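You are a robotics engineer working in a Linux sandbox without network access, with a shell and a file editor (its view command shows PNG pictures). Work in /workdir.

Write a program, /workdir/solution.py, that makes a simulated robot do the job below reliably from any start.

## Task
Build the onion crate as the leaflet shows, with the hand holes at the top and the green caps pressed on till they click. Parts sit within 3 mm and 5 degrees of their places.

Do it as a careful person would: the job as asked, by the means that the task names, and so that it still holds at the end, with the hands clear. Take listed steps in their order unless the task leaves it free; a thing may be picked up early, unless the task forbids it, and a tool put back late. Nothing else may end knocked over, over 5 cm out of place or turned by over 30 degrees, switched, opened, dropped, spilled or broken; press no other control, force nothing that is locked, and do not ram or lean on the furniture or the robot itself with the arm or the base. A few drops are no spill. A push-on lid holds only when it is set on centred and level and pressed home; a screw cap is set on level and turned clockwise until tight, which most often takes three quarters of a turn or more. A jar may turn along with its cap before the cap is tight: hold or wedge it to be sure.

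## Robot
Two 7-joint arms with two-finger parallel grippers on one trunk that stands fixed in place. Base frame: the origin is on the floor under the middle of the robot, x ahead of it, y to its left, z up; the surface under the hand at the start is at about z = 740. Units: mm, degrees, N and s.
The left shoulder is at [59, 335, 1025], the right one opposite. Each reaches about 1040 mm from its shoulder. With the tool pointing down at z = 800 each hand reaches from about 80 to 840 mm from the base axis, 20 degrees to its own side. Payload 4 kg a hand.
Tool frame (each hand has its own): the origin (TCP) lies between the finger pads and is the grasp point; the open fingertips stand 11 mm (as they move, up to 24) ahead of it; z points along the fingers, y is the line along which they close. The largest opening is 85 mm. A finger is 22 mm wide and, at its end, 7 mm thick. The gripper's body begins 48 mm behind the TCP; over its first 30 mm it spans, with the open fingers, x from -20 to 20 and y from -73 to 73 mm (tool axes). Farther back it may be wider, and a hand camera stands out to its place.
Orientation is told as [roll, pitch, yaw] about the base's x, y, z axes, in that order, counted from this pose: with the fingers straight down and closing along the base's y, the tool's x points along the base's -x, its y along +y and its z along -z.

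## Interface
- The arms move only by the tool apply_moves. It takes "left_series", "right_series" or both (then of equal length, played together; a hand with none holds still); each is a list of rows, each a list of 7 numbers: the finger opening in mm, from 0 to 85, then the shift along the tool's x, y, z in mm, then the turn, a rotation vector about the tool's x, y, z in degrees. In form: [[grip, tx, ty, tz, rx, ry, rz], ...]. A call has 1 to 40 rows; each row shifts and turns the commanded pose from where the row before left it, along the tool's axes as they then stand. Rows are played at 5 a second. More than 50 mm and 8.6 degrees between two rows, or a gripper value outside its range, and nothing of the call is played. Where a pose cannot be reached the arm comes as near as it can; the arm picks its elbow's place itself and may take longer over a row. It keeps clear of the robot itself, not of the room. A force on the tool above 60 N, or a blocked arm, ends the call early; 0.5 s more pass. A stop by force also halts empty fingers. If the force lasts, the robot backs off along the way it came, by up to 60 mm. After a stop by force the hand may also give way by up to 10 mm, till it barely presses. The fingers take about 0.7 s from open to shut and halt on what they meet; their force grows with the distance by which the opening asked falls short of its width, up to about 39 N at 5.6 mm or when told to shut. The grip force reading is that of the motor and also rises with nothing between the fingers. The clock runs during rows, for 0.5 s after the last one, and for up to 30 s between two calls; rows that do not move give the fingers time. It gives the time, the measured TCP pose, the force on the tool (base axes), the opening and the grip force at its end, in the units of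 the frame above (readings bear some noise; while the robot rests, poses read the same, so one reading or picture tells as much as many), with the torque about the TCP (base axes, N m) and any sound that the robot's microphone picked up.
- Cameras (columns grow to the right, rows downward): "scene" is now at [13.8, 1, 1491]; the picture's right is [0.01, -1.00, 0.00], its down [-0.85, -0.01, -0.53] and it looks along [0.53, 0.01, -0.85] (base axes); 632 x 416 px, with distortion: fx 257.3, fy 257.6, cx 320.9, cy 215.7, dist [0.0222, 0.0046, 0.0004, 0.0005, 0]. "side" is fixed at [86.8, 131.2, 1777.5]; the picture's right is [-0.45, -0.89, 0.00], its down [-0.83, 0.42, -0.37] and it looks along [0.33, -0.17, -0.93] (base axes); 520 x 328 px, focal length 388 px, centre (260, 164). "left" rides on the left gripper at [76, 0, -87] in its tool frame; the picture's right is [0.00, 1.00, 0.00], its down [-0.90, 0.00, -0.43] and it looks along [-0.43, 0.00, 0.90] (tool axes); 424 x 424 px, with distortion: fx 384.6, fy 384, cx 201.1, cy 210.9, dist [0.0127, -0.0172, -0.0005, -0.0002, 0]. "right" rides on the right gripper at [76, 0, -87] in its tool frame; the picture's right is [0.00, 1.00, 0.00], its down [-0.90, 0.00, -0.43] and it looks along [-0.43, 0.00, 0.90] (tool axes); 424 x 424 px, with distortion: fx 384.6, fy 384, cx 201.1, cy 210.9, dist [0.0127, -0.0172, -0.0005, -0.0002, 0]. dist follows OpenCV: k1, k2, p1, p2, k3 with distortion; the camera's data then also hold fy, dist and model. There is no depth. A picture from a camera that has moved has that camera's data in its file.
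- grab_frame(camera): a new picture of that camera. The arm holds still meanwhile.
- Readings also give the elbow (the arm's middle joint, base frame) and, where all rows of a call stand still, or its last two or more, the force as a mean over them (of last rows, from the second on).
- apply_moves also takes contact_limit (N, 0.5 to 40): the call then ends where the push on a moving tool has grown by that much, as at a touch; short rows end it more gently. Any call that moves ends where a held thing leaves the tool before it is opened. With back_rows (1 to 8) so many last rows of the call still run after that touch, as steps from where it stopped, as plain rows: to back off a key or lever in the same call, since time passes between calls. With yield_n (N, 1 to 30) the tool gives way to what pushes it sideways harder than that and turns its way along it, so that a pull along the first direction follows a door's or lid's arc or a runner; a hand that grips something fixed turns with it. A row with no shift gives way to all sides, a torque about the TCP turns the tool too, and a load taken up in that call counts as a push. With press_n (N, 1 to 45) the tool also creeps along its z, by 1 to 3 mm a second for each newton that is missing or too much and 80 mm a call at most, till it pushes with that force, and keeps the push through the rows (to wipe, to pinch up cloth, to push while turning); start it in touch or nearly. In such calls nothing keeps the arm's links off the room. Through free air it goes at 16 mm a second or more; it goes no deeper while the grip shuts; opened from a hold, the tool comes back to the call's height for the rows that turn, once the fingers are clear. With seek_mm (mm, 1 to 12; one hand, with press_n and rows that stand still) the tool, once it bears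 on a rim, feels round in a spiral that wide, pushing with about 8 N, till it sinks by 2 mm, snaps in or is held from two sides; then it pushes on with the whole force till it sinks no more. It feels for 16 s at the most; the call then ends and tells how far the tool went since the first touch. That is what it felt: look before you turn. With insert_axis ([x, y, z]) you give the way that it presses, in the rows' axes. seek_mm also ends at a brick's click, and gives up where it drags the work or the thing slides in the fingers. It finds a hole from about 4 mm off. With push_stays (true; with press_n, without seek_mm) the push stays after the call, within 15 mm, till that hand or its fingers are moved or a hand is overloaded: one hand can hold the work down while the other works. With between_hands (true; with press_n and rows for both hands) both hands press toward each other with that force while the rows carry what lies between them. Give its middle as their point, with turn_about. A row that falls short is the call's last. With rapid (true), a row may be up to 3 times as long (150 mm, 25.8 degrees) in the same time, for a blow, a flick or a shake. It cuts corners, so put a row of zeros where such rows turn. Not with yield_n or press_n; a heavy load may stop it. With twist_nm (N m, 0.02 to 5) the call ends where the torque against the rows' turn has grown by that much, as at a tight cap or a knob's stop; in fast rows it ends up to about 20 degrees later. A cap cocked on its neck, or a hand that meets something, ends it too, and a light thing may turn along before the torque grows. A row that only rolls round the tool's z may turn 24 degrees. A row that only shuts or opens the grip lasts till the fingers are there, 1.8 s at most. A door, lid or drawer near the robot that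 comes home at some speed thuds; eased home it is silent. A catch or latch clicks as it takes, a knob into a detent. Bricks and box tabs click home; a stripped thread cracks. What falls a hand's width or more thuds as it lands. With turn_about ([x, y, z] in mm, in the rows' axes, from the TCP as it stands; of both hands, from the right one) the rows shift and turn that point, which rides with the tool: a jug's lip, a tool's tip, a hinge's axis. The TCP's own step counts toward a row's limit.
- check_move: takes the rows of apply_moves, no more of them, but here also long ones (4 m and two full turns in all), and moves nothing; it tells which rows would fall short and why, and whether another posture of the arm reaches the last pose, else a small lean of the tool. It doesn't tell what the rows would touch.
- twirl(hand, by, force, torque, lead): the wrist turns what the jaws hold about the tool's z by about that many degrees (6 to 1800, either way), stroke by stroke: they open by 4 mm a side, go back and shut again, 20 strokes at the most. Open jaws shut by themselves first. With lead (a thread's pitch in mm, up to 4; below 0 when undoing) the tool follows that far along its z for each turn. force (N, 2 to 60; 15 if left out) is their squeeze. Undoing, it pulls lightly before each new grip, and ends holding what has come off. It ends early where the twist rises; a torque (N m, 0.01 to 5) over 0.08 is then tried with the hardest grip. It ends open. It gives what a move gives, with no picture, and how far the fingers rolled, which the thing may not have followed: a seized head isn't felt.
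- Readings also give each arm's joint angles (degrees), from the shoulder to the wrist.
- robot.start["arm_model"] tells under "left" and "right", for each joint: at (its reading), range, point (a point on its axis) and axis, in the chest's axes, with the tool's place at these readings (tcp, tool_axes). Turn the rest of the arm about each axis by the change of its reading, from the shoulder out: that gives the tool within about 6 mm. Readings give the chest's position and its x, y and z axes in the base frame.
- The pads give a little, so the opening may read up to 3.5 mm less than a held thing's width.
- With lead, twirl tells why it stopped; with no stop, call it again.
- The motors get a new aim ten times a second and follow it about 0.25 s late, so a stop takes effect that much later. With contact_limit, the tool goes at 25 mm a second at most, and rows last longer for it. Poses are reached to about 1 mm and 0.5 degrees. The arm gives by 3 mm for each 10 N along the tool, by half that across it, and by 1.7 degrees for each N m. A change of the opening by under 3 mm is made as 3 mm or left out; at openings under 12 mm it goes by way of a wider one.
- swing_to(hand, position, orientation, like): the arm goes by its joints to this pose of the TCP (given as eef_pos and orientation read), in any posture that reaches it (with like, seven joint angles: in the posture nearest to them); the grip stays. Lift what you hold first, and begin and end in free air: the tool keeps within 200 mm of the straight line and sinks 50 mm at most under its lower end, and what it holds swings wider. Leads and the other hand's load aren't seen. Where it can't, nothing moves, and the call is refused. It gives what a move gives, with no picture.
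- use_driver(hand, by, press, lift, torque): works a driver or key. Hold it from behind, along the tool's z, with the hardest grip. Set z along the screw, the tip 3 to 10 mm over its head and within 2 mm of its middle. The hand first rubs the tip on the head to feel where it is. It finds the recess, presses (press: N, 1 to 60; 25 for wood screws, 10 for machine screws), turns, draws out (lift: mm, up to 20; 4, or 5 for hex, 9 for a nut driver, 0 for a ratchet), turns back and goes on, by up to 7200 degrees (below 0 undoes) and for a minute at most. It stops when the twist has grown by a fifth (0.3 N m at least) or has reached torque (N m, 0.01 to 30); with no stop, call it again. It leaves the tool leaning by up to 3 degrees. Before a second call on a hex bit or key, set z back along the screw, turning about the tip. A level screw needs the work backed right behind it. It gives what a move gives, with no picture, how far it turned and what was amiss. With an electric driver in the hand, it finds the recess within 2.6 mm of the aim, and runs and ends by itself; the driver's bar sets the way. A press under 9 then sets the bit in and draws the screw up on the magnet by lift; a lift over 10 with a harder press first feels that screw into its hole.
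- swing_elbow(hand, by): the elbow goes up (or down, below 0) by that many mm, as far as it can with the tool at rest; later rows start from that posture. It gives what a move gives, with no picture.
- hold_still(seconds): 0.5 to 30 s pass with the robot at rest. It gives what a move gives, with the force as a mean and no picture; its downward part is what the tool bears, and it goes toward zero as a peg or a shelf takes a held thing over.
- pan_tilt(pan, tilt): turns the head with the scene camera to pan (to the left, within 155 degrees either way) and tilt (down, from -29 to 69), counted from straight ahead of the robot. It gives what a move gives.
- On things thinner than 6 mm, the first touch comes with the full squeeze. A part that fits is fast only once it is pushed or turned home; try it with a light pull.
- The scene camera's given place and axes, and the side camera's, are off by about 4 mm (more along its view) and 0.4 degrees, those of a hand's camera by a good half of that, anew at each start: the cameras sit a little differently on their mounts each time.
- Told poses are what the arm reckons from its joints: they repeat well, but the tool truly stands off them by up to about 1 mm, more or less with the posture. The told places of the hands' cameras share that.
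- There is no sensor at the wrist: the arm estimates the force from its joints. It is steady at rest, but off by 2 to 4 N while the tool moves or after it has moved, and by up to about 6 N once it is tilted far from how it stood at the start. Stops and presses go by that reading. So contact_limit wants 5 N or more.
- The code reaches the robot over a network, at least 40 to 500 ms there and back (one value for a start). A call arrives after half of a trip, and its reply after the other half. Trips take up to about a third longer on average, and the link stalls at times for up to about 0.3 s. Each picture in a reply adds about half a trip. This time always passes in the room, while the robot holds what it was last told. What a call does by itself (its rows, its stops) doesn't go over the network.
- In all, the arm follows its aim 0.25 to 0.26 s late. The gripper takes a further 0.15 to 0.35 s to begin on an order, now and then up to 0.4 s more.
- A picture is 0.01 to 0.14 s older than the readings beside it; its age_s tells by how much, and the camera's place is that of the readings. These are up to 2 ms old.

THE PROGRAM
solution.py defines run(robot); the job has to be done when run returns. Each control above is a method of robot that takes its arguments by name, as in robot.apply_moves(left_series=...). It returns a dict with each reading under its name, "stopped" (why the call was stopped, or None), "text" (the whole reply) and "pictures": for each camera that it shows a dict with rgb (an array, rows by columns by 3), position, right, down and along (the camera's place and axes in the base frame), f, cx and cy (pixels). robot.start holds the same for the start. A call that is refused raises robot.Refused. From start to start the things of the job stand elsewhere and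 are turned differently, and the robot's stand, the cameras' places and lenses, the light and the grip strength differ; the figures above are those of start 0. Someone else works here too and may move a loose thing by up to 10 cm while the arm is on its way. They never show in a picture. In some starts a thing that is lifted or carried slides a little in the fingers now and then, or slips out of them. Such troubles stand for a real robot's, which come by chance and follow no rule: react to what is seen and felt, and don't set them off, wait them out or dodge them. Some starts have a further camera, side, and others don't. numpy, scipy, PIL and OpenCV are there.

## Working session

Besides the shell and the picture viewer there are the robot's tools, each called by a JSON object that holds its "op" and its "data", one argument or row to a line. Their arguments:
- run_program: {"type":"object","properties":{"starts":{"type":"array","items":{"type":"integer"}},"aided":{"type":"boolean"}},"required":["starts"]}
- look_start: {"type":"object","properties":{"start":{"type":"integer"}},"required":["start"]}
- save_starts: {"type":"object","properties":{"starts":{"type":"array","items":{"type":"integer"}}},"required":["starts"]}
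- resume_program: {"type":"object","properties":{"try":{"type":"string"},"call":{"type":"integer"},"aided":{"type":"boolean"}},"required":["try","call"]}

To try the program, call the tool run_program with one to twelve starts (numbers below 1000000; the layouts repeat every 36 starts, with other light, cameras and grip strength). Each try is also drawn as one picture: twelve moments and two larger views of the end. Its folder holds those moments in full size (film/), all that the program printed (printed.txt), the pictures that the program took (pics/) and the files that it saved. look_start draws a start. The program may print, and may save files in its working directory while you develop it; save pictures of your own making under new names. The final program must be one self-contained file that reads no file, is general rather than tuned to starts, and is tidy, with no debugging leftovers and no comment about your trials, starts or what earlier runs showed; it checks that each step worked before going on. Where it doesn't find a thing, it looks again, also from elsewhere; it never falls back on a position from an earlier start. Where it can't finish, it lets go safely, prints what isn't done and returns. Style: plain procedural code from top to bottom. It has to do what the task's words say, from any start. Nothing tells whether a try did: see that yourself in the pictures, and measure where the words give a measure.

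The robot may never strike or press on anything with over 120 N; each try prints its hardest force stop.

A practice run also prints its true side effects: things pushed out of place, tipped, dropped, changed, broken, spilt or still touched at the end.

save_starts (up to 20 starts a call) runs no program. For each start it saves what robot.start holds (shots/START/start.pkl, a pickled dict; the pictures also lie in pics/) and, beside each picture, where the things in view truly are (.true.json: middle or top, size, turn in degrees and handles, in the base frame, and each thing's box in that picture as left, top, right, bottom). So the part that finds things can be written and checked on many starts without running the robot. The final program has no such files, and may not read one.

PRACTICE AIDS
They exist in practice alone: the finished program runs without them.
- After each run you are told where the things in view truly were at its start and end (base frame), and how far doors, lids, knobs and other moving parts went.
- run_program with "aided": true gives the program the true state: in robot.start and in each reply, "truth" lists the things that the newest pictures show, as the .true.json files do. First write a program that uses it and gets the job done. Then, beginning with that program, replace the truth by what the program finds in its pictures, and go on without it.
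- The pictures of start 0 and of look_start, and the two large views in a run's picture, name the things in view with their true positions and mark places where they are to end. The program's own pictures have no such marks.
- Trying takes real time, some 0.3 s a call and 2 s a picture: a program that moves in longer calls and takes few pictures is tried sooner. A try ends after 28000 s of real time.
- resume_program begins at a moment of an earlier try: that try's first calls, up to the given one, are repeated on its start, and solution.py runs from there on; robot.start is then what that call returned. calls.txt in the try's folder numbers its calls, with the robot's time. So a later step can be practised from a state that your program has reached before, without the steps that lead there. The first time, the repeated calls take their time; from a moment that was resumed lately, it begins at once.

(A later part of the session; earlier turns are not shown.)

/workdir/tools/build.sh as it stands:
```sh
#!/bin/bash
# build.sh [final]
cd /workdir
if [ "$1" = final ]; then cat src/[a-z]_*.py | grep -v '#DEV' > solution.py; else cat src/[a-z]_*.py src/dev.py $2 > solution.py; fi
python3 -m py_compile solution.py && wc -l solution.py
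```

```bash
cd /workdir && grep -n -E "cap|SETBACK|INJECT|inject|drop" runs/031_start8/log.txt | sed -n 1,80p | cut -c1-200
```

```text
188: 425.7 INJECTED drop of slat [498.8, 114.5, 948.8] on board [ -1.8  65.  190.8] thud
191: 431.6 SETBACK the slat slipped from the fingers 
302: 671.0 CHECKPOINT call 454 cap 4 cpu 66.32
310: 691.0 cap [ 405.04 -340.93  759.33] tilt 0.0 [-0. -0.  1.] 0.83
311: 691.0 WAY right cap 0.46 room (1.5, 0) grasp [ 1.93  1.93 26.99] [  0. -10.] rolls 9 9
312: 703.2 take cap [-0.16 -0.21 -0.    0.    0.    0.  ] found 0.96 26 lag [-1.86 -2.31 -1.19] None
325: 729.5 CHECKPOINT call 491 cap 3 cpu 72.74
333: 750.3 cap [ 353.24 -313.46  759.17] tilt 0.0 [0. 0. 1.] 0.84
334: 750.3 WAY right cap 0.47 room (1.4, 0) grasp [ 2.36  1.37 26.99] [ -0. -10.] rolls -9 -11
335: 763.9 take cap [ 0.01 -0.6  -0.    0.    0.   -0.  ] found 0.66 31 lag [0.5  0.46 0.29] None
338: 770.9 INJECTED drop of cap [401.7, 85.1, 946.9] on board [-102.53   65.27  188.9 ] None
340: 778.1 SETBACK the cap slipped from the fingers 
354: 831.6 cap [ 384.02 -200.64  758.96] tilt 0.0 [0. 0. 1.] 0.86
355: 831.6 WAY right cap 0.36 room (3.2, 2) grasp [ 0.71  2.64 28.99] [  0. -10.] rolls 14 26
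356: 845.4 take cap [0. 0. 0. 0. 0. 0.] found 0.0 36 lag [ 0.44  1.47 -0.67] None
357: 845.4 SETBACK the cap is not where it was 
366: 877.0 cap [ 342.7  -232.89  758.82] tilt 0.0 [0. 0. 1.] 0.69
374: 891.9 cap [ 342.45 -232.83  758.94] tilt 0.0 [-0. -0.  1.] 0.72
375: 891.9 WAY right cap 0.36 room (3.1, 2) grasp [ 1.93  1.93 28.99] [  0. -10.] rolls -8 1
376: 904.0 take cap [-0.56 -0.26 -0.    0.    0.   -0.  ] found 0.78 26 lag [ 1.84  0.54 -0.82] None
389: 931.6 CHECKPOINT call 609 cap 2 cpu 93.49
399: 961.0 cap [ 495.67 -133.97  758.83] tilt 0.0 [0. 0. 1.] 0.85
400: 961.0 WAY right cap 0.37 room (3.0, 2) grasp [ 2.36 -1.37 28.99] [ 0. 10.] rolls 122 -57
401: 977.3 take cap [ 0.1  -0.46 -0.   -0.   -0.    0.  ] found 0.62 37 lag [ 1.83 -0.04 -0.9 ] None
404: 984.3 INJECTED drop of cap [614.5, 1.2, 948.0] on board [ 75.97 -78.27 190.  ] thud
407: 991.1 SETBACK the cap slipped from the fingers 
421:1036.7 cap [521.84   2.04 768.83] tilt 64.46 [0.29 0.86 0.43] 0.73
422:1036.7 SETBACK a cap could not be turned upright 
431:1090.9 cap [522.11   1.67 768.87] tilt 63.62 [0.15 0.88 0.44] 0.78
432:1090.9 SETBACK a cap could not be turned upright 
441:1145.4 cap [522.12   1.59 768.74] tilt 62.47 [0.15 0.87 0.46] 0.8
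442:1145.4 SETBACK a cap could not be turned upright 
451:1199.9 cap [522.51   1.68 768.73] tilt 62.8 [0.15 0.88 0.46] 0.79
452:1199.9 SETBACK a cap could not be turned upright 
461:1254.9 cap [522.43   1.66 769.02] tilt 63.13 [0.15 0.88 0.45] 0.76
462:1254.9 SETBACK a cap could not be turned upright 
471:1309.2 cap [522.47   1.8  768.62] tilt 62.88 [0.13 0.88 0.46] 0.75
472:1309.2 SETBACK a cap could not be turned upright 
481:1363.8 cap [522.4    1.91 768.81] tilt 65.35 [0.16 0.89 0.42] 0.8
482:1363.8 SETBACK a cap could not be turned upright 
492:1422.6 cap [522.11   1.55 768.51] tilt 61.6 [0.17 0.86 0.48] 0.77
493:1422.6 SETBACK a cap could not be turned upright 
502:1478.3 cap [522.22   1.66 768.95] tilt 60.72 [0.13 0.86 0.49] 0.79
503:1478.3 SETBACK a cap could not be turned upright 
```

```bash
cd /workdir && cat src/z_run.py src/i_lost.py
```

```text
# ---------------------------------------------------------------- the job

def leaflet_steps():
    """The leaflet's steps in order. Each has slots: a kind of part, the poses on the board in which
    it sits right, and how far above them it enters."""
    def slot(kind, x, y, z, yaws, entry):
        return {"kind": kind, "seats": [level(x, y, z, yaw) for yaw in yaws], "entry": entry}

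    steps = [[slot("post", x, y, 0, [180 + 90 * k], TENON) for k, (x, y) in enumerate(CORNERS)],
             [slot("end board", x, 0, 0, (90, 270), POST_HEIGHT) for x in (105, -105)]]
    steps += [[slot("slat", 0, y, z, (0, 180), POST_HEIGHT - z) for y in (65, -65)] for z in (0, 34, 68)]
    steps.append([slot("rail", 0, y, POST_HEIGHT, (0, 180), PIN_HEIGHT) for y in (65, -65)])
    steps.append([slot("cap", x, y, POST_HEIGHT + 10, range(0, 360, 30), PIN_HEIGHT - 10) for x, y in CORNERS])
    return steps


def precedence(cap):
    """First the cap that has just been looked at, then one that got away, and last one that keeps doing so."""
    losses = cap.get("losses", 0)
    return not cap.get("seen"), losses > 2, losses == 0, middle_of(cap)[1]


def off_its_seat(cap, slot):
    return apply(inv(seated(slot["seats"][0])), middle_of(cap)) - SHAPES["cap"]["middle"]


def slot_under(cap, slots):
    """The slot on whose peg a cap already sits; or None."""
    return next((slot for slot in slots if norm(off_its_seat(cap, slot) / (9, 9, 18)) < 1), None)


def upright_caps(slots):
    """A cap that stands ready, in a list: it is searched for, and turned over, if need be."""
    for attempt in range(12):
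        if not loose("cap"):
            search_for_caps()
        cap = min(loose("cap"), key=precedence, default=None)
        if cap is None:
            break
        if not cap.get("seen"):
            inspect_cap(cap)
        elif cap["pose"][2, 2] > 0.9 or slot_under(cap, slots):
            return [cap]
        elif not make_ready(cap):
            lose(cap)
            raise Setback("a cap could not be turned upright")
    return []


def pressed_on(cap, slots):
    """Press home a cap that has fallen onto a peg. One that sits all the way down and stays silent under
    two firm presses has clicked as it fell. Returns its slot, or None if it sits on no peg."""
    slot = slot_under(cap, slots)
    if slot is not None:
        log("ON PEG", off_its_seat(cap, slot))  #DEV
        is_down = off_its_seat(cap, slot)[2] < 2
        cap["pose"], job["heard"] = seated(slot["seats"][0]), ""
        park("left")
        pressed = all(has_clicked() or tap_down("right", cap, 40) for attempt in range(2))
        if not (has_clicked() or pressed and is_down):
            lose(cap)
            raise Setback("the cap did not click")
        cap["placed"] = True
    return slot


def already_filled(parts, slots):
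    """The slot in which one of these parts has come to sit right by itself; or None."""
    for part, slot in itertools.product(parts, slots):
        for seat in slot["seats"]:
            aside, above = offsets(part, seated(seat))
            if aside < 3.5 and above < 2.2:
                part.update(placed=True, pose=seated(seat))
                return slot
    return None


def carry_directly(parts, slots):
    """Take one of these parts and put it into a slot, the nearest if that can be done. Returns the slot."""
    usual = USUAL_HAND[slots[0]["kind"]]
    for hand in (usual, OTHER[usual]):
        for slot in sorted(slots, key=lambda slot: norm(seated(slot["seats"][0])[:3, 3] - job[hand]["shoulder"])):
            for way in ways_to_carry(hand, parts, lambda part, grasp: [(0, seated(seat)) for seat in slot["seats"]]):
                log("WAY", hand, slot["kind"], way["cost"], "room", way["room"], "grasp", way["grasp"][:3, 3], yaw_and_lean(way["grasp"])[1], "rolls", int(posture(hand, way["pick"])["roll"]), int(posture(hand, way["goal"] @ way["grasp"])["roll"]))  #DEV
                put = way["goal"] @ way["grasp"]
                path = [put] + over_the_top(hand, way["pick"], put, way["points"], way["part"])[::-2]
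                if hover_over(hand, way) and watch(OTHER[hand], slot, path) and can_carry(hand, way):
                    seat = inv(job["board"]["pose"]) @ way["goal"]
                    take(hand, way)
                    return put_in(hand, slots, slot, seat)
    return None


def carry_by_both_hands(parts, slots):
    """Pick a fallen part up as it lies and pass it to the other hand, which puts it in. Returns the slot."""
    usual = USUAL_HAND[slots[0]["kind"]]
    for hand in (OTHER[usual], usual):
        for given in ways_to_carry(hand, parts, leaving_room, 12):
            for taken in ways_to_take_over(OTHER[hand], given, slots)[:3]:
                park(OTHER[hand])
                meeting = meeting_pose(hand, given, taken)
                if meeting is not None:
                    log("PASS", hand, given["cost"], given["room"], given["grasp"][:3, 3], given["how"]["width"], "taker", taken["cost"], taken["room"], taken["grasp"][:3, 3], yaw_and_lean(taken["grasp"])[1])  #DEV
                    if hover_over(hand, given) and can_carry(hand, dict(given, goal=meeting)):
                        take(hand, given)
                        hand_over(hand, taken, meeting)
                        return put_in(OTHER[hand], slots)
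    return None


def is_at_the_crate(part):
    wire = apply(inv(job["board"]["pose"]) @ part["pose"], SHAPES[part["kind"]]["wire"])
    return distance_to_boxes(wire * (1, 1, 0), SHAPES["board"]["boxes"]) < 15


def carry(parts, slots):
    return carry_directly(parts, slots) or carry_by_both_hands([part for part in parts if part["kind"] in WOODEN], slots)


def move_first(parts):
    """Bring one of these parts into a better place, if there is a way, and then start afresh."""
    for part in parts:
        if make_ready(part):
            raise Setback(f"the {part['kind']} had to be moved first")


def add_part(slots):
    """Fill one of these slots, with a part that has gone astray if there is one. Returns the slot."""
    kind = slots[0]["kind"]
    if len(crate_parts()) > 1 and overreach(job["board"]["pose"]) > 25:
        draw_crate_nearer()
    parts = upright_caps(slots) if kind == "cap" else loose(kind)
    if not parts:
        raise Setback(f"no {kind} was found")
    strays = [part for part in parts if part.get("stray")]
    filled = pressed_on(parts[0], slots) if kind == "cap" else already_filled(strays, slots)
    if filled is None:
        move_first(part for part in strays if part["losses"] % 3 == 0)
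        filled = carry(strays, slots)
    if filled is None:
        move_first(filter(is_at_the_crate, strays))
        filled = carry([part for part in parts if not part.get("stray")], slots)
    if filled is None:
        move_first(parts if kind == "cap" else strays)
        for part in parts:
            lose(part)
        raise Setback(f"no {kind} could be taken as it lay")
    return filled


def empty_hands():
    for hand in OTHER:
        if job[hand]["holds"] is not None:
            park(OTHER[hand])
            put_back(hand)
    for hand in OTHER:
        park(hand)
    return True


def fill_a_slot(slots, afresh):
    """One attempt at a step. After a setback the hands are emptied and everything is found anew."""
    if afresh:
        empty_hands()
        find_crate("left")
        find_lost(slots)
    return add_part(slots)


def get_ready(pan, tilt):
    """Clear the view, and find everything on the table."""
    for hand in OTHER:
        if not swing_home(hand):
            park(hand)
    survey(pan, tilt)
    calibrate("right")
    calibrate("left")
    find_crate("left")
    return True


def parts_amiss():
    """The kinds of the parts that were put in, but that pictures from all round don't show in their seats."""
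    views = views_round(middle_of(job["board"]) + 70 * UP, 400, 35)
    if not views:
        raise Setback("the crate could not be looked over")
    parts = [part for part in crate_parts() if part["kind"] in WOODEN]
    fit(views, [crate_body()])
    fit(views, [body([part], frame(middle_of(part)), (0.5,) * 6) for part in parts], reaches=(2.5, 2.5))
    log("inspect", [(part["kind"][0], round(float(part["found"]), 2), int(part["shown"])) for part in parts])  #DEV
    keep("inspect", views)  #DEV
    caps = np.array([middle_of(part) for part in crate_parts() if part["kind"] == "cap"])
    green = np.max([lookup(greenness(view), project(view, caps)) for view in views], axis=0)
    return [part["kind"] for part in parts if part["shown"] > 150 and part["found"] < 0.3] + ["cap"] * int((green < 0.5).sum())


def persist(action, attempts):
    """Do something with each set of arguments in turn, till it works. Returns its result, or None."""
    for arguments in attempts:
        try:
            return action(*arguments)
        except (Setback, job["robot"].Refused, ValueError, IndexError, cv2.error) as setback:
            print("Setback:", setback)
            log("SETBACK", setback, "" if isinstance(setback, Setback) else "TRACE " + __import__("traceback").format_exc())  #DEV
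    return None


def run(robot):
    wake_up(robot)
    steps = leaflet_steps()
    ready = persist(get_ready, [(0, 56), (10, 50), (-10, 62)])
    steps = resume(steps)  #DEV
    while ready and steps:
        checkpoint(steps)  #DEV
        filled = persist(fill_a_slot, [(steps[0], attempt > 0) for attempt in range(10)])
        if filled is None:
            break
        steps[0] = [slot for slot in steps[0] if slot is not filled]
        steps = [slots for slots in steps if slots]
    missing = [f"{len(slots)} x {slots[0]['kind']}" for slots in steps] or persist(parts_amiss, [()] * 2)
    persist(empty_hands, [()] * 3)
    print("Not done: " + ", ".join(missing) if missing else "The crate is built.")
# ---------------------------------------------------------------- finding what is lost

def unexplained(view):
    """Edge maps of the edges of wood in a picture that belong neither to a known part nor to the leaflet."""
    edges = visible_edges(view, view["parts"])
    column, row = np.round(edges["pixels"]).astype(int).T
    known = np.zeros(edge_maps(view).shape, np.float32)
    for slant in (-1, 0, 1):
        known[(sector_of(*edges["tangent"].T) + slant) % 8, row, column] = 1
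    known = np.array([cv2.dilate(layer, np.ones((5, 5))) for layer in known])
    rays = ray_of(view, np.argwhere(np.isfinite(known[0]))[:, ::-1])
    beside = unhidden(dict(view, hands=[], parts=[job["leaflet"]]), view["pose"][:3, 3] + 2000 * rays)
    wood = cv2.dilate(np.float32(colour_maps(view)["wood"]), np.ones((5, 5)))
    return edge_maps(view) * (1 - known) * wood * beside.reshape(wood.shape)


def line_frames(starts, ends):
    """Frames at the middles of lines, with their x axes along them."""
    poses = np.tile(np.eye(4), (len(starts), 1, 1))
    along = unit(ends - starts)
    across = unit(np.cross(along, (0.31, 0.57, 0.76)))
    poses[:, :3] = np.stack([along, across, np.cross(along, across), (starts + ends) / 2], 2)
    return poses


def strange_lines(views, maps):
    """The straight unexplained edges in space, as their two ends, the clearest first."""
    heights = np.arange(TABLE, TABLE + 160, 2.0)
    steps = np.linspace(-0.5, 0.5, 20)
    lines = []
    for view, own in zip(views, maps):
        channels = [np.uint8(np.clip(view["image"][..., k] * 255, 0, 255)) for k in (0, 2)]
        segments = np.vstack([cv2.createLineSegmentDetector().detect(channel)[0].reshape(-1, 2, 2) for channel in channels])
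        runs = segments[:, 1] - segments[:, 0]
        column, row = np.moveaxis(np.round(segments.mean(1)[:, None] + 0.9 * steps[:, None] * runs[:, None]).astype(int), 2, 0)
        strength = own[sector_of(*runs.T)[:, None], row.clip(0, own.shape[1] - 1), column.clip(0, own.shape[2] - 1)].mean(1)
        for a, b in segments[np.argsort(-norm(runs, axis=1) * (strength - 0.15))[:14]]:
            starts, ends = np.array([at_height(view, pixel, heights[:, None]) for pixel in (a, b)])
            starts, ends = np.repeat(starts, len(heights), 0), np.tile(ends, (len(heights), 1))
            poses = line_frames(starts, ends)
            poses[:, :3, 0] = ends - starts
            score = sum(support(other, layers, poses, np.outer(steps, X), np.tile(X, (20, 1)), np.full(20, 0.05))
                        for other, layers in zip(views, maps))
            best = score.argmax()
            lines.append((score[best] ** 2 * norm(b - a), starts[best], ends[best]))
    distinct = []
    for _, start, end in sorted(lines, key=lambda line: -line[0]):
        if all(norm(np.cross([start - a, end - a], unit(b - a)), axis=1).max() > 3 for a, b in distinct):
            distinct.append((start, end))
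    return distinct[:10]


def poses_along(views, maps, kind, start, end):
    """For each long edge of a part laid along a line, its best pose, as (score, pose)."""
    form = SHAPES[kind]
    points, directions, _ = (column[::len(column) // 90 + 1] for column in form["edges"])
    line = line_frames(start[None], end[None])[0]
    for a, b in form["long edges"] + [edge[::-1] for edge in form["long edges"]]:
        own = inv(line_frames(a[None], b[None])[0])
        play = abs(norm(b - a) - norm(end - start)) / 2 + 4
        width = norm(apply(own, form["outline"])[:, 1:], axis=1).max()
        grid = np.array([(slide, 0, 0, turn, 0, 0) for slide in np.arange(-play, play + 2, 4.0)
                         for turn in np.arange(0, 360, 230 / width)])
        poses = line @ frames(grid) @ own
        poses = poses[(poses[:, 2] @ np.c_[form["outline"], np.ones(8)].T).min(1) > TABLE - 8]
        if len(poses):
            score = sum(support(view, layers, poses, points, directions, np.ones(len(points))) for view, layers in zip(views, maps))
            yield score.max(), poses[score.argmax()]


def evidence(views, maps, part):
    """By how much more of a part's edges the pictures show than they lack, counting no known edge."""
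    total = 0
    for view, layers in zip(views, maps):
        edges = visible_edges(view, [part])
        offset, sure = match_edges(view, edges, 2.5)
        hit = (np.abs(offset) < np.where(edges["weight"] > 0, 1, 2.5)) & (sure > 0.1)
        total += (edges["weight"] + edges["size"]) / 2 @ np.where(hit, np.minimum(at_edges(layers, edges) / 0.2, 1), -1.2)
    return total


def find_stray(views, kind, expected):
    """The pose of a part of this kind that the pictures show and that isn't known yet; or None.
    The expected poses are tried first, then those that fit the unexplained lines."""
    maps = [widened(unexplained(view), 3.5) for view in views]
    guesses = [guess for line in strange_lines(views, maps) for guess in poses_along(views, maps, kind, *line)]
    solid = [thing for thing in views[0]["parts"] if thing["kind"] in WOODEN]
    form, tried, results = SHAPES[kind], [], []
    for pose in expected + [pose for _, pose in sorted(guesses, key=lambda guess: -guess[0])]:
        if len(tried) < 30 + len(expected) and all(norm(apply(pose - other, form["outline"]), axis=1).max() > 4 for other in tried):
            tried.append(pose)
            part = new_part(kind, pose)
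            seen = [dict(view, parts=view["parts"] + [part]) for view in views]
            fit(seen, [body([part], pose @ frame(form["middle"]), (4, 4, 4, 4, 4, 4))], reaches=(4, 3, 2.5))
            if apply(part["pose"], form["wire"])[:, 2].min() > TABLE - 3 and not is_inside(part, solid, 2.9):
                rests_level = np.abs(part["pose"][2, :3]).max() > np.cos(np.radians(6))
                results.append((evidence(seen, maps, part) * (1.15 if rests_level else 1), part, seen))
    for score, part, _ in sorted(results, key=lambda result: -result[0])[:3]:  #DEV
        log("   stray", kind, score, part["found"], int(part["shown"]), middle_of(part), part["pose"][:3, 0], part["pose"][:3, 2])  #DEV
    score, part, seen = max(results, key=lambda result: result[0], default=(0, None, None))
    if score < 50:
        return None
    tell_which_way_round(seen, part, 0)
    if kind in ("slat", "rail") and part["pose"][2, 2] < 0:
        return part["pose"] @ frame(2 * form["middle"], (180, 0, 0))
    return part["pose"]


def take_stock(views):
    """Place the known parts anew in these pictures; loose ones that should show and don't are lost."""
    parts = [thing for kind in WOODEN for thing in loose(kind)]
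    fit(views, [crate_body()] + [resting(part, 2.0, 1.0) for part in parts])
    log("stock", share_found(crate_parts()), [(part["kind"][0], round(part["found"], 2), int(part["shown"])) for part in parts])  #DEV
    for part in parts:
        if part["shown"] > 150 and part["found"] < 0.5:
            lose(part)


def likely_places():
    """Places round which to search: the crate, the mats, and the table in front of them and behind."""
    middles = [middle_of(job[name]) for name in ("board", "right mat", "left mat")]
    return middles + [middle + X * ahead for ahead in (-170, 150) for middle in middles]


def find_lost(slots):
    """Search for the lost parts, round where each was last seen and then all over the table.
    They may also have dropped into one of these slots."""
    places = [middle_of(part) for part in job["lost"]] + likely_places()
    for attempt in range(12):
        if not job["lost"] or not places:
            return
        place = np.r_[places.pop(0)[:2], TABLE + 30]
        views = views_round(place, 400, 28)
        if len(views) < 2:
            continue
        take_stock(views)
        keep("lost_" + job["lost"][0]["kind"], views)  #DEV
        for part in job["lost"]:
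            seats = [seated(slot["seats"][0]) for slot in slots if slot["kind"] == part["kind"]]
            pose = find_stray(views, part["kind"], seats + [part["home"]])
            if pose is not None:
                part["pose"] = pose
                if norm((middle_of(part) - place)[:2]) > 90:
                    places.insert(0, middle_of(part))
                else:
                    part["stray"] = True
                    job["things"].append(part)
                    log("FOUND", part["kind"], middle_of(part), "on board", step_of(inv(job["board"]["pose"]) @ pose), truth_near(part["kind"], middle_of(part)))  #DEV
        job["lost"] = [part for part in job["lost"] if not is_among(part, job["things"])]


def search_for_caps():
    """Look for caps with the scene camera, and then with the hands where that can't see."""
    for hand in OTHER:
        park(hand)
    note_caps(look("scene"))
    for place in likely_places():
        for view in views_round(place, 400, 20) if not loose("cap") else ():
            note_caps(view)
```

View /workdir/runs/031_start8/film.png

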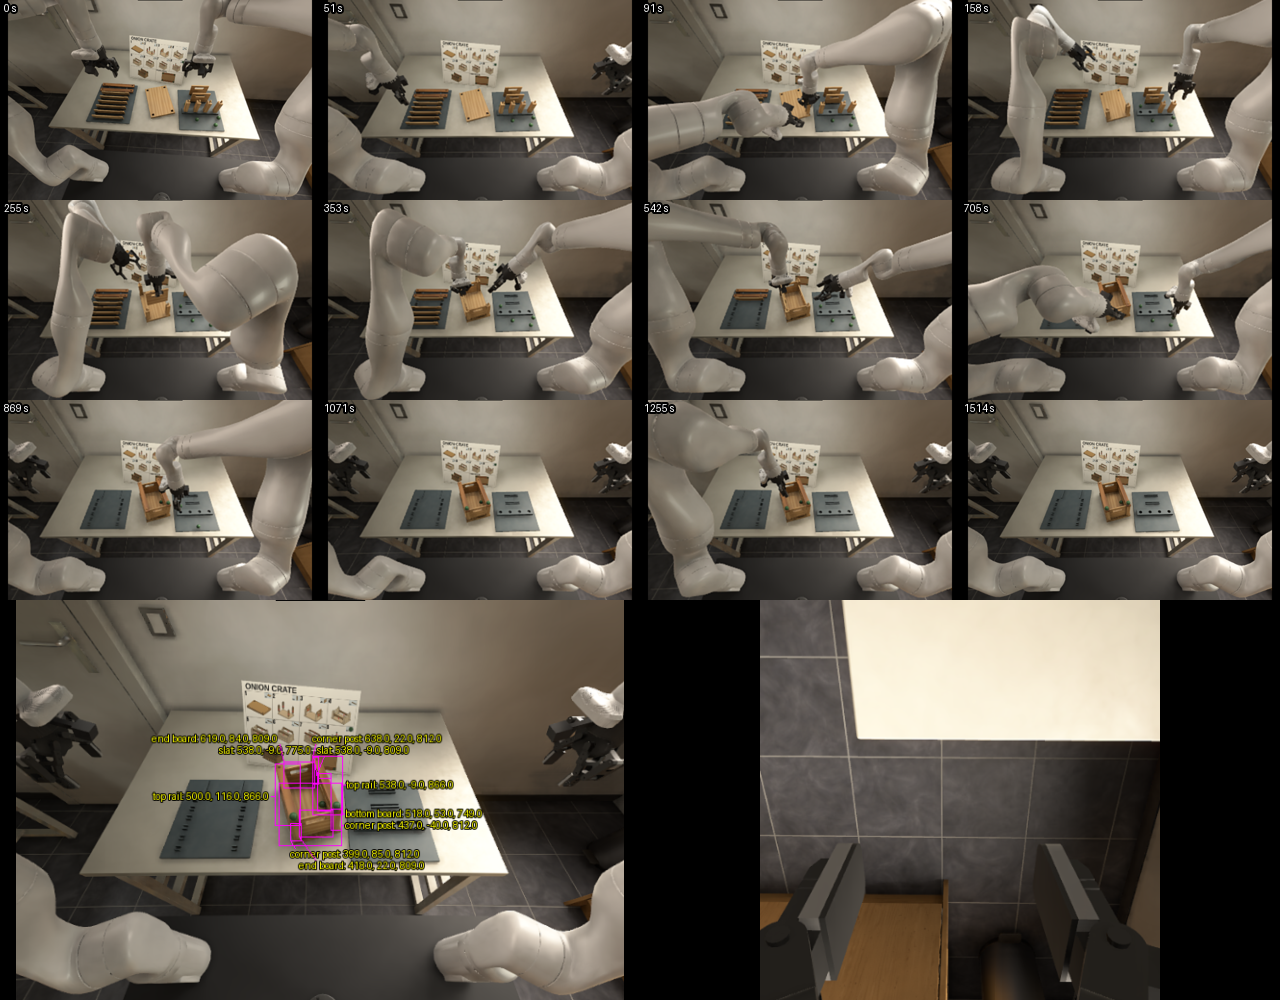

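```bash
cd /workdir && tools/build.sh final && grep -n -E "\blog\(|\bkeep\(|#DEV|checkpoint|resume|open\(|pickle|truth" solution.py; sed -n 1,420p solution.py
```

```text
2306 solution.py
1785:def lay_in_the_open(part):
1803:def shifts_into_the_open(hand, part):
1826:    shifts, touches = shifts_into_the_open(hand, part)[:8], []
1844:def slide_into_the_open(part):
1863:    return part["kind"] == "cap" and turn_cap(part) or lay_in_the_open(part) or slide_into_the_open(part)
"""Build the onion crate: posts, end boards, slats, top rails and caps, in the leaflet's order.

Every part is located by fitting its known edges to the camera pictures. One hand carries a part
while the other watches it, so that the part's seat in the fingers is measured just before it is
put in. Poses are 4 x 4 matrices in the base frame; units are mm, degrees and N.
"""
import functools
import itertools

import cv2
import numpy as np
from numpy.linalg import inv, norm
from scipy.spatial import cKDTree
from scipy.spatial.transform import Rotation

# ---------------------------------------------------------------- poses

X, Y, Z = np.eye(3)
UP = Z
FINGERS_DOWN = np.diag([-1.0, 1.0, -1.0])


def frame(position=(0, 0, 0), turn=(0, 0, 0)):
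    """A pose from a position and a rotation vector."""
    pose = np.eye(4)
    pose[:3, :3] = cv2.Rodrigues(np.radians(turn, dtype=float))[0]
    pose[:3, 3] = position
    return pose


def frames(steps):
    """Many poses at once, each from a shift and a rotation vector."""
    poses = np.tile(np.eye(4), (len(steps), 1, 1))
    poses[:, :3, :3] = Rotation.from_rotvec(steps[:, 3:], degrees=True).as_matrix()
    poses[:, :3, 3] = steps[:, :3]
    return poses


def level(x, y, z, yaw=0.0):
    return frame((x, y, z), (0, 0, yaw))


def from_axes(position, axes):
    pose = np.eye(4)
    u, _, v = np.linalg.svd(np.array(axes, float).T)
    pose[:3, :3] = u @ v
    pose[:3, 3] = position
    return pose


def step_of(pose):
    """The shift and the rotation vector of a pose, as six numbers."""
    return np.r_[pose[:3, 3], Rotation.from_matrix(pose[:3, :3]).as_rotvec(degrees=True)]


def stepped(pose, step):
    return pose @ frame(step[:3], step[3:])


def shifted(pose, by):
    return frame(by) @ pose


def apply(pose, points):
    return np.asarray(points, float) @ pose[:3, :3].T + pose[:3, 3]


def yaw_of(pose):
    return np.degrees(np.arctan2(pose[1, 0], pose[0, 0]))


def angle_between(a, b):
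    return np.degrees(np.arccos(np.clip(np.dot(a, b) / norm(a) / norm(b), -1, 1)))


def wrap(angle):
    return (angle + 180) % 360 - 180


def unit(v):
    return v / np.maximum(norm(v, axis=-1, keepdims=True), 1e-9)


# ---------------------------------------------------------------- the parts and the hands

TABLE = 740.0
MAT = TABLE + 8
TENON = 15.7
POST_HEIGHT = 103.0
PIN_HEIGHT = 21.3
BEVEL = 0.15
CORNERS = [(105, 65), (-105, 65), (-105, -65), (105, -65)]
CAP_PROFILE = [(8.3, 0.0), (11.2, 5.5), (12.0, 11.5), (10.8, 17.5), (6.3, 23.0)]


def loop(points):
    return list(zip(points, points[1:] + points[:1]))


def rectangle(x, y, half_x, half_y, z):
    return loop([(x + a * half_x, y + b * half_y, z) for a, b in ((-1, -1), (1, -1), (1, 1), (-1, 1))])


def circle(x, y, radius, z):
    return loop([(x + radius * np.cos(a), y + radius * np.sin(a), z) for a in np.arange(16) * np.pi / 8])


def prism(outline, axis, low, high, ridges):
    """The edges of an outline drawn out along an axis; ridges are its sharp corners."""
    near = [np.insert(np.array(p, float), axis, low + BEVEL) for p in outline]
    far = [np.insert(np.array(p, float), axis, high - BEVEL) for p in outline]
    return loop(near) + loop(far) + [(near[i], far[i]) for i in ridges]


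def block(x0, x1, y0, y1, z0, z1):
    outline = [(x0 + BEVEL, y0 + BEVEL), (x1 - BEVEL, y0 + BEVEL), (x1 - BEVEL, y1 - BEVEL), (x0 + BEVEL, y1 - BEVEL)]
    return prism(outline, 2, z0, z1, range(4))


def along_edges(edges, spacing, trim):
    """Points along edges, with each one's direction and the number of its edge."""
    points, directions, numbers = [], [], []
    for number, (a, b) in enumerate(np.array(edges, float)):
        length = norm(b - a)
        margin = min(trim, length / 2)
        steps = np.linspace(margin, length - margin, int((length - 2 * margin) / spacing) + 1)
        points.append(a + np.outer(steps, (b - a) / length))
        directions.append(np.tile((b - a) / length, (len(steps), 1)))
        numbers.append(np.full(len(steps), number))
    return np.vstack(points), np.vstack(directions), np.concatenate(numbers)


def shape(edges, boxes, bounds=None):
    """What is known of a kind of part: edges to look for, and boxes that hide or obstruct."""
    boxes = np.array(boxes, float)
    bounds = boxes if bounds is None else np.array(bounds, float)
    wire = along_edges(sum((block(*box) for box in bounds), []), 4.0, 0.0)[0]
    return {"edges": along_edges(edges, 2.0, 1.3), "boxes": boxes, "bounds": bounds, "wire": wire,
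            "long edges": [edge for edge in np.array(edges, float) if norm(edge[1] - edge[0]) > 60],
            "middle": (wire.min(0) + wire.max(0)) / 2,
            "outline": np.array(list(itertools.product(*zip(wire.min(0), wire.max(0)))))}


def board_shape():
    box = (-122, 122, -82, 82, -18, 0)
    sockets = sum((rectangle(x, y, 7.2, 7.2, 0) for x, y in CORNERS), [])
    return shape(block(*box) + sockets, [box])


def post_shape():
    """The origin is at the shoulder above the tenon; the grooves face +x and +y."""
    h, w, g = POST_HEIGHT, 12 - BEVEL, 3.85
    outline = [(-w, -w), (w, -w), (w, -g), (6, -g), (6, g), (w, g), (w, w), (g, w), (g, 6), (-g, 6), (-g, w), (-w, w)]
    tenon = (-7, 7, -7, 7, -TENON, 1)
    edges = prism(outline, 2, 0, h, (0, 1, 2, 5, 6, 7, 10, 11)) + block(*tenon)
    boxes = [(-12, 6, -12, 6, 0, h), (-12, 12, -12, -g, 0, h), (-12, -g, -12, 12, 0, h), (g, 12, g, 12, 0, h),
             tenon, (-3.6, 3.6, -3.6, 3.6, h - 1, h + PIN_HEIGHT)]
    return shape(edges, boxes, [(-12, 12, -12, 12, 0, h), tenon, (-4, 4, -4, 4, h, h + PIN_HEIGHT)])


def end_shape():
    x, top = 58.5 - BEVEL, 102 - BEVEL
    edges = prism([(-x, BEVEL), (x, BEVEL), (x, top), (-x, top)], 1, -3.5, 3.5, range(4))
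    edges += [((-22, y, z), (22, y, z)) for y in (-3.35, 3.35) for z in (66, 86)]
    boxes = [(-58.5, 58.5, -3.5, 3.5, 0, 66), (-58.5, 58.5, -3.5, 3.5, 86, 102),
             (-58.5, -29, -3.5, 3.5, 0, 102), (29, 58.5, -3.5, 3.5, 0, 102)]
    return shape(edges, boxes, [(-58.5, 58.5, -3.5, 3.5, 0, 102)])


def slat_shape():
    quarter = [(98.35, 15.0), (96.5, 16.85), (76.5, 16.85), (68.5, 13.35)]
    half = quarter + [(-x, z) for x, z in quarter[::-1]]
    outline = [(x, 17 + z) for x, z in half] + [(-x, 17 - z) for x, z in half]
    boxes = [(-98.5, 98.5, -3.5, 3.5, 3.5, 30.5), (-98, -75, -3.5, 3.5, 0, 34), (75, 98, -3.5, 3.5, 0, 34)]
    return shape(prism(outline, 1, -3.5, 3.5, (0, 7, 8, 15)), boxes, [(-98.5, 98.5, -3.5, 3.5, 0, 34)])


def rail_shape():
    box = (-120, 120, -13, 13, 0, 10)
    holes = sum((circle(x, 0, 4.35, z) for x in (-105, 105) for z in (0, 10)), [])
    return shape(block(*box) + holes, [box])


def cap_shape():
    skin = np.array([point for radius, z in CAP_PROFILE for point, _ in circle(0, 0, radius, z)])
    return {**shape(circle(0, 0, 4.3, 0), [(-9, 9, -9, 9, 0, 23)], [(-11, 11, -11, 11, 0, 23)]), "wire": skin}


def fixture(*boxes):
    return shape(block(*boxes[0]), boxes)


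SHAPES = {
    "board": board_shape(), "post": post_shape(), "end board": end_shape(), "slat": slat_shape(),
    "rail": rail_shape(), "cap": cap_shape(),
    "left mat": fixture((-31, 290, -140, 140, -8, 0),
                        *[(38 * i - 8, 38 * i + 8, y - 8, y + 8, 0, 12) for i in range(6) for y in (-85, 85)],
                        (205, 290, -72, -60, 0, 8), (205, 290, 60, 72, 0, 8)),
    "right mat": fixture((-130, 190, -140, 140, -8, 0), (-20, 20, -116, 116, 0, 17),
                         (72, 88, -50, 50, 0, 10), (137, 153, -50, 50, 0, 10)),
    "leaflet": fixture((0, 4, -211, 211, 0, 302)),
    "wall": fixture((-120, 120, -13, 13, -POST_HEIGHT, 10)),
}

WOODEN = ("post", "end board", "slat", "rail")

# The turns after which a part has the same outline, but its grooves or its hand hole elsewhere.
LOOK_ALIKES = {"post": [level(0, 0, 0, yaw) for yaw in (90, 180, 270)], "end board": [frame((0, 0, 102), (180, 0, 0))]}

# Where the parts lie ready, in the frame of their mat.
LAID_OUT = {
    "left mat": [("slat", level(38 * i, 0, 0, 90)) for i in range(6)]
    + [("rail", level(x, 0, 8, 90)) for x in (222, 270)],
    "right mat": [("post", level(0, y, 2 + TENON, -90)) for y in (96, 32, -32, -96)]
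    + [("end board", level(x, 0, 0, 90)) for x in (80, 145)],
}

LEAFLET_LEAN = frame(turn=(0, 28, 0))
CAMERA_ON_TOOL = from_axes((75.7, 0, -86.55), [(0, 1, 0), (-0.9026, 0, -0.4305), (-0.4305, 0, 0.9026)])


def fingertip(gap):
    """How far the fingertips stand ahead of the TCP."""
    return np.sqrt(55 ** 2 - ((gap - 13) / 2) ** 2) - 31


def hand_boxes(gap):
    """The gripper as boxes in the tool frame: first the fingers, then its body, camera and wrist."""
    tip, y = fingertip(gap), gap / 2
    finger = [(-11, 11, y, y + 7, tip - 38, tip), (-11, 11, y, y + 14, tip - 38, tip - 4),
              (-14, 14, y + 10, y + 21, tip - 40, tip - 26), (-19, 19, y, y + 31, -48, tip - 37),
              (-19, 19, y, min(73, y + 43), -48, tip - 55)]
    mirrored = [(x0, x1, -y1, -y0, z0, z1) for x0, x1, y0, y1, z0, z1 in finger]
    body = [(-20, 20, -73, 73, -95, -48), (-40, 40, -45, 45, -150, -78), (-57, -28, -25, 25, -128, -79),
            (40, 104, -22, 22, -125, -79), (-48, 75, -48, 48, -230, -145), (-50, 50, -50, 50, -360, -230)]
    return np.array(finger + mirrored + body, float)


def box_corners(boxes):
    return boxes[:, list(itertools.product((0, 1), (2, 3), (4, 5)))].reshape(-1, 3)


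def distance_to_boxes(points, boxes):
    outside = np.maximum(boxes[:, 0::2, None] - points.T, points.T - boxes[:, 1::2, None])
    return np.sqrt((np.maximum(outside, 0) ** 2).sum(1).min(initial=1e6))


def new_part(kind, pose):
    return {"kind": kind, "pose": pose}


def middle_of(part):
    return apply(part["pose"], SHAPES[part["kind"]]["middle"])


# ---------------------------------------------------------------- pictures

def make_view(camera, picture, correction, parts, hands):
    """A picture, freed of distortion, with its camera's pose; hands are the grippers in it, as (pose, boxes)."""
    told = from_axes(picture["position"], [picture["right"], picture["down"], picture["along"]])
    lens = np.array([[picture["f"], 0, picture["cx"]], [0, picture.get("fy", picture["f"]), picture["cy"]], [0, 0, 1]])
    maps = cv2.initUndistortRectifyMap(lens, np.array(picture.get("dist", np.zeros(5)), float), None, lens,
                                       picture["rgb"].shape[1::-1], cv2.CV_32FC1)
    image = cv2.GaussianBlur(picture["rgb"].astype(np.float32) / 255, (0, 0), 0.7)
    image = cv2.remap(image, *maps, cv2.INTER_CUBIC, borderMode=cv2.BORDER_REPLICATE)
    noise = float(np.median(norm(image[:, 2:] - image[:, :-2], axis=2)))
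    return {"camera": camera, "told": told, "pose": told @ correction, "lens": lens, "image": image, "noise": noise,
            "parts": parts, "hands": hands}


def project(view, points):
    """The pixels of points in the base frame."""
    local = (points - view["pose"][:3, 3]) @ (view["pose"][:3, :3] @ view["lens"].T)
    return local[..., :2] / np.maximum(local[..., 2:], 1e-3)


def ray_of(view, pixels):
    return unit(np.insert(np.asarray(pixels, float), 2, 1, axis=-1) @ (view["pose"][:3, :3] @ inv(view["lens"])).T)


def at_height(view, pixel, z):
    """Where the rays through pixels meet a level plane."""
    ray = ray_of(view, pixel)
    return view["pose"][:3, 3] + ray * (z - view["pose"][2, 3]) / np.minimum(ray[..., 2:], -1e-3)


def in_picture(view, pixels, margin=5):
    height, width = view["image"].shape[:2]
    return ((pixels >= margin) & (pixels <= np.array([width, height]) - 1 - margin)).all(-1)


def lookup(image, pixels):
    """Interpolated image values at an array of pixels."""
    flat = np.clip(pixels, -9, 9999).reshape(-1, 2).astype(np.float32)
    padded = np.resize(flat, (len(flat) // 1000 + 1, 1000, 2))
    values = cv2.remap(image, padded, None, cv2.INTER_LINEAR, borderMode=cv2.BORDER_REPLICATE)
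    return values.reshape((-1,) + image.shape[2:])[:len(flat)].reshape(pixels.shape[:-1] + image.shape[2:])


def crosses(low, high, pace):
    """Which lines of sight pass through a box, given its corners from the eye and one over each line's run."""
    a, b = low[..., None] * pace, high[..., None] * pace
    enter, leave = np.minimum(a, b).max(-2), np.maximum(a, b).min(-2)
    return (enter < leave) & (leave > 0) & (enter < 1)


def unhidden(view, points):
    """Which points the camera sees past the known parts and the grippers."""
    eye = view["pose"][:3, 3]
    solids = [(pose, boxes, 1.2) for pose, boxes in view["hands"]]
    solids += [(p["pose"], SHAPES[p["kind"]]["boxes"], -0.45) for p in view["parts"]]
    runs, seen = np.ascontiguousarray((points - eye).T), np.ones(len(points), bool)
    for pose, boxes, margin in solids:
        start, pace = (eye - pose[:3, 3]) @ pose[:3, :3], 1 / (pose[:3, :3].T @ runs + 1e-9)
        low, high = boxes[:, 0::2] - margin - start, boxes[:, 1::2] + margin - start
        near = np.flatnonzero(seen & crosses(low.min(0), high.max(0), pace))
        seen[near] = ~crosses(low, high, pace[:, near]).any(0)
    return seen


def cap_outline(eye):
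    """The outline of a cap as it is seen from a point in its own frame."""
    angles = np.arange(48) * np.pi / 24
    rings = np.array([(r * np.cos(a), r * np.sin(a), z) for r, z in CAP_PROFILE for a in angles])
    sight = unit(np.array([0, 0, 11.5]) - eye)
    across = np.linalg.svd(sight[None])[2][1:]
    flat = (rings - eye) @ across.T / ((rings - eye) @ sight)[:, None]
    rim = rings[cv2.convexHull(flat.astype(np.float32), returnPoints=False)[:, 0]]
    points, directions, _ = along_edges(loop(list(rim)), 1.5, 0.75)
    return points, directions


def edge_points(view, part):
    """A part's edge points in its own frame, with the outlines of its round pieces."""
    points, directions, numbers = SHAPES[part["kind"]]["edges"]
    eye = apply(inv(part["pose"]), view["pose"][:3, 3])
    if part["kind"] == "post":
        side = unit(np.cross(eye, UP)) * 4.0
        pin = [(s * side + UP * (POST_HEIGHT + 1), s * side + UP * (POST_HEIGHT + PIN_HEIGHT - 3)) for s in (-1, 1)]
        more, ways, extra = along_edges(pin, 1.5, 0.5)
        return np.vstack([points, more]), np.vstack([directions, ways]), np.r_[numbers, 500 + extra]
    if part["kind"] == "cap":
        more, ways = cap_outline(eye)
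        return np.vstack([points, more]), np.vstack([directions, ways]), np.r_[numbers, np.full(len(more), 500)]
    return points, directions, numbers


def visible_edges(view, parts):
    """The parts' edge points that can be seen. Those that can't be told from other edges get no weight."""
    columns = []
    for index, part in enumerate(parts):
        local, directions, numbers = edge_points(view, part)
        columns.append((np.full(len(local), index), numbers, apply(part["pose"], local), directions @ part["pose"][:3, :3].T))
    owner, number, points, directions = (np.concatenate(column) for column in zip(*columns))
    keep = in_picture(view, project(view, points))
    keep[keep] = unhidden(view, points[keep])
    owner, number, points, directions = owner[keep], number[keep], points[keep], directions[keep]
    pixels = project(view, points)
    tangent = project(view, points + 0.1 * directions) - pixels
    scale = norm(tangent, axis=1) * 10
    tangent = unit(tangent)
    normal = np.stack([-tangent[:, 1], tangent[:, 0]], 1)
    size, keep = np.minimum(scale / 1.5, 1), scale > 0.08
    if len(pixels):
        i, j = cKDTree(pixels).query_pairs(4.5, output_type="ndarray").T
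        apart = np.abs(((pixels[i] - pixels[j]) * normal[i]).sum(1))
        rivals = ((owner[i] != owner[j]) | (number[i] != number[j])) & (apart > 0.9) & (apart < 3.0)
        rivals &= np.abs((tangent[i] * tangent[j]).sum(1)) > 0.96
        keep[i[rivals]] = keep[j[rivals]] = False
    return {"owner": owner, "points": points, "directions": directions, "pixels": pixels,
            "tangent": tangent, "normal": normal, "size": size, "weight": size * keep}


def match_edges(view, edges, reach):
    """How far across each edge point the picture shows an edge, and how sure that is."""
    across = np.arange(-reach - 1.25, reach + 1.3, 0.25)
    line = (edges["pixels"][:, None] + across[:, None] * edges["normal"][:, None]).astype(np.float32)
    profile = sum(lookup(view["image"], line + np.float32(along * edges["tangent"][:, None])) for along in range(-2, 3)) / 5
    slope = np.sqrt((profile[:, 8:] - profile[:, :-8]) ** 2 @ np.ones(3, np.float32))
    across = across[5:-5]
    left, middle, right = slope[:, :-2], slope[:, 1:-1], slope[:, 2:]
    merit = middle * ((middle >= left) & (middle > right)) * np.exp(-(across / reach) ** 2)
    pick = (np.arange(len(merit)), merit.argmax(1))
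    bend = np.minimum(left[pick] - 2 * middle[pick] + right[pick], -1e-9)
    offset = across[pick[1]] + 0.125 * np.clip((left[pick] - right[pick]) / bend, -1, 1)
    floor = 0.012 + 1.2 * view["noise"]
    sure = np.clip((middle[pick] - floor) / (2 * floor), 0, 1) * (merit[pick] > 0)
    return offset, sure


def pixel_motion(view, points, about):
    """How the pixels of points move with the six numbers of a step of the frame that carries them."""
    axes = about[:3, :3].T
    arms = points - about[:3, 3]
    motion = [np.broadcast_to(axis, points.shape) for axis in axes]
    motion += [np.radians(np.cross(axis, arms)) for axis in axes]
    here = project(view, points)
    return np.stack([(project(view, points + 0.01 * m) - here) * 100 for m in motion], 2)


def body(members, about, spread):
    """Parts or views that a fit may move as one about a frame, or each in its own if that is None.
    Spread tells how far they may go each of the six ways."""
    return {"members": members, "about": about, "spread": np.array(spread, float) + 1e-4,
            "step": np.zeros(6), "start": [m["pose"] for m in members]}


def is_among(thing, things):
    return any(other is thing for other in things)


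def move_body(b, step):
    b["step"] = step
    change = frame(step[:3], step[3:])
    for member, start in zip(b["members"], b["start"]):
        member["pose"] = start @ change if b["about"] is None else b["about"] @ change @ inv(b["about"]) @ start


def fit(views, bodies, fixed=(), reaches=(5, 3.5, 2.5, 2.5)):
    """Move the bodies till the edges of their parts lie on those in the pictures.
```

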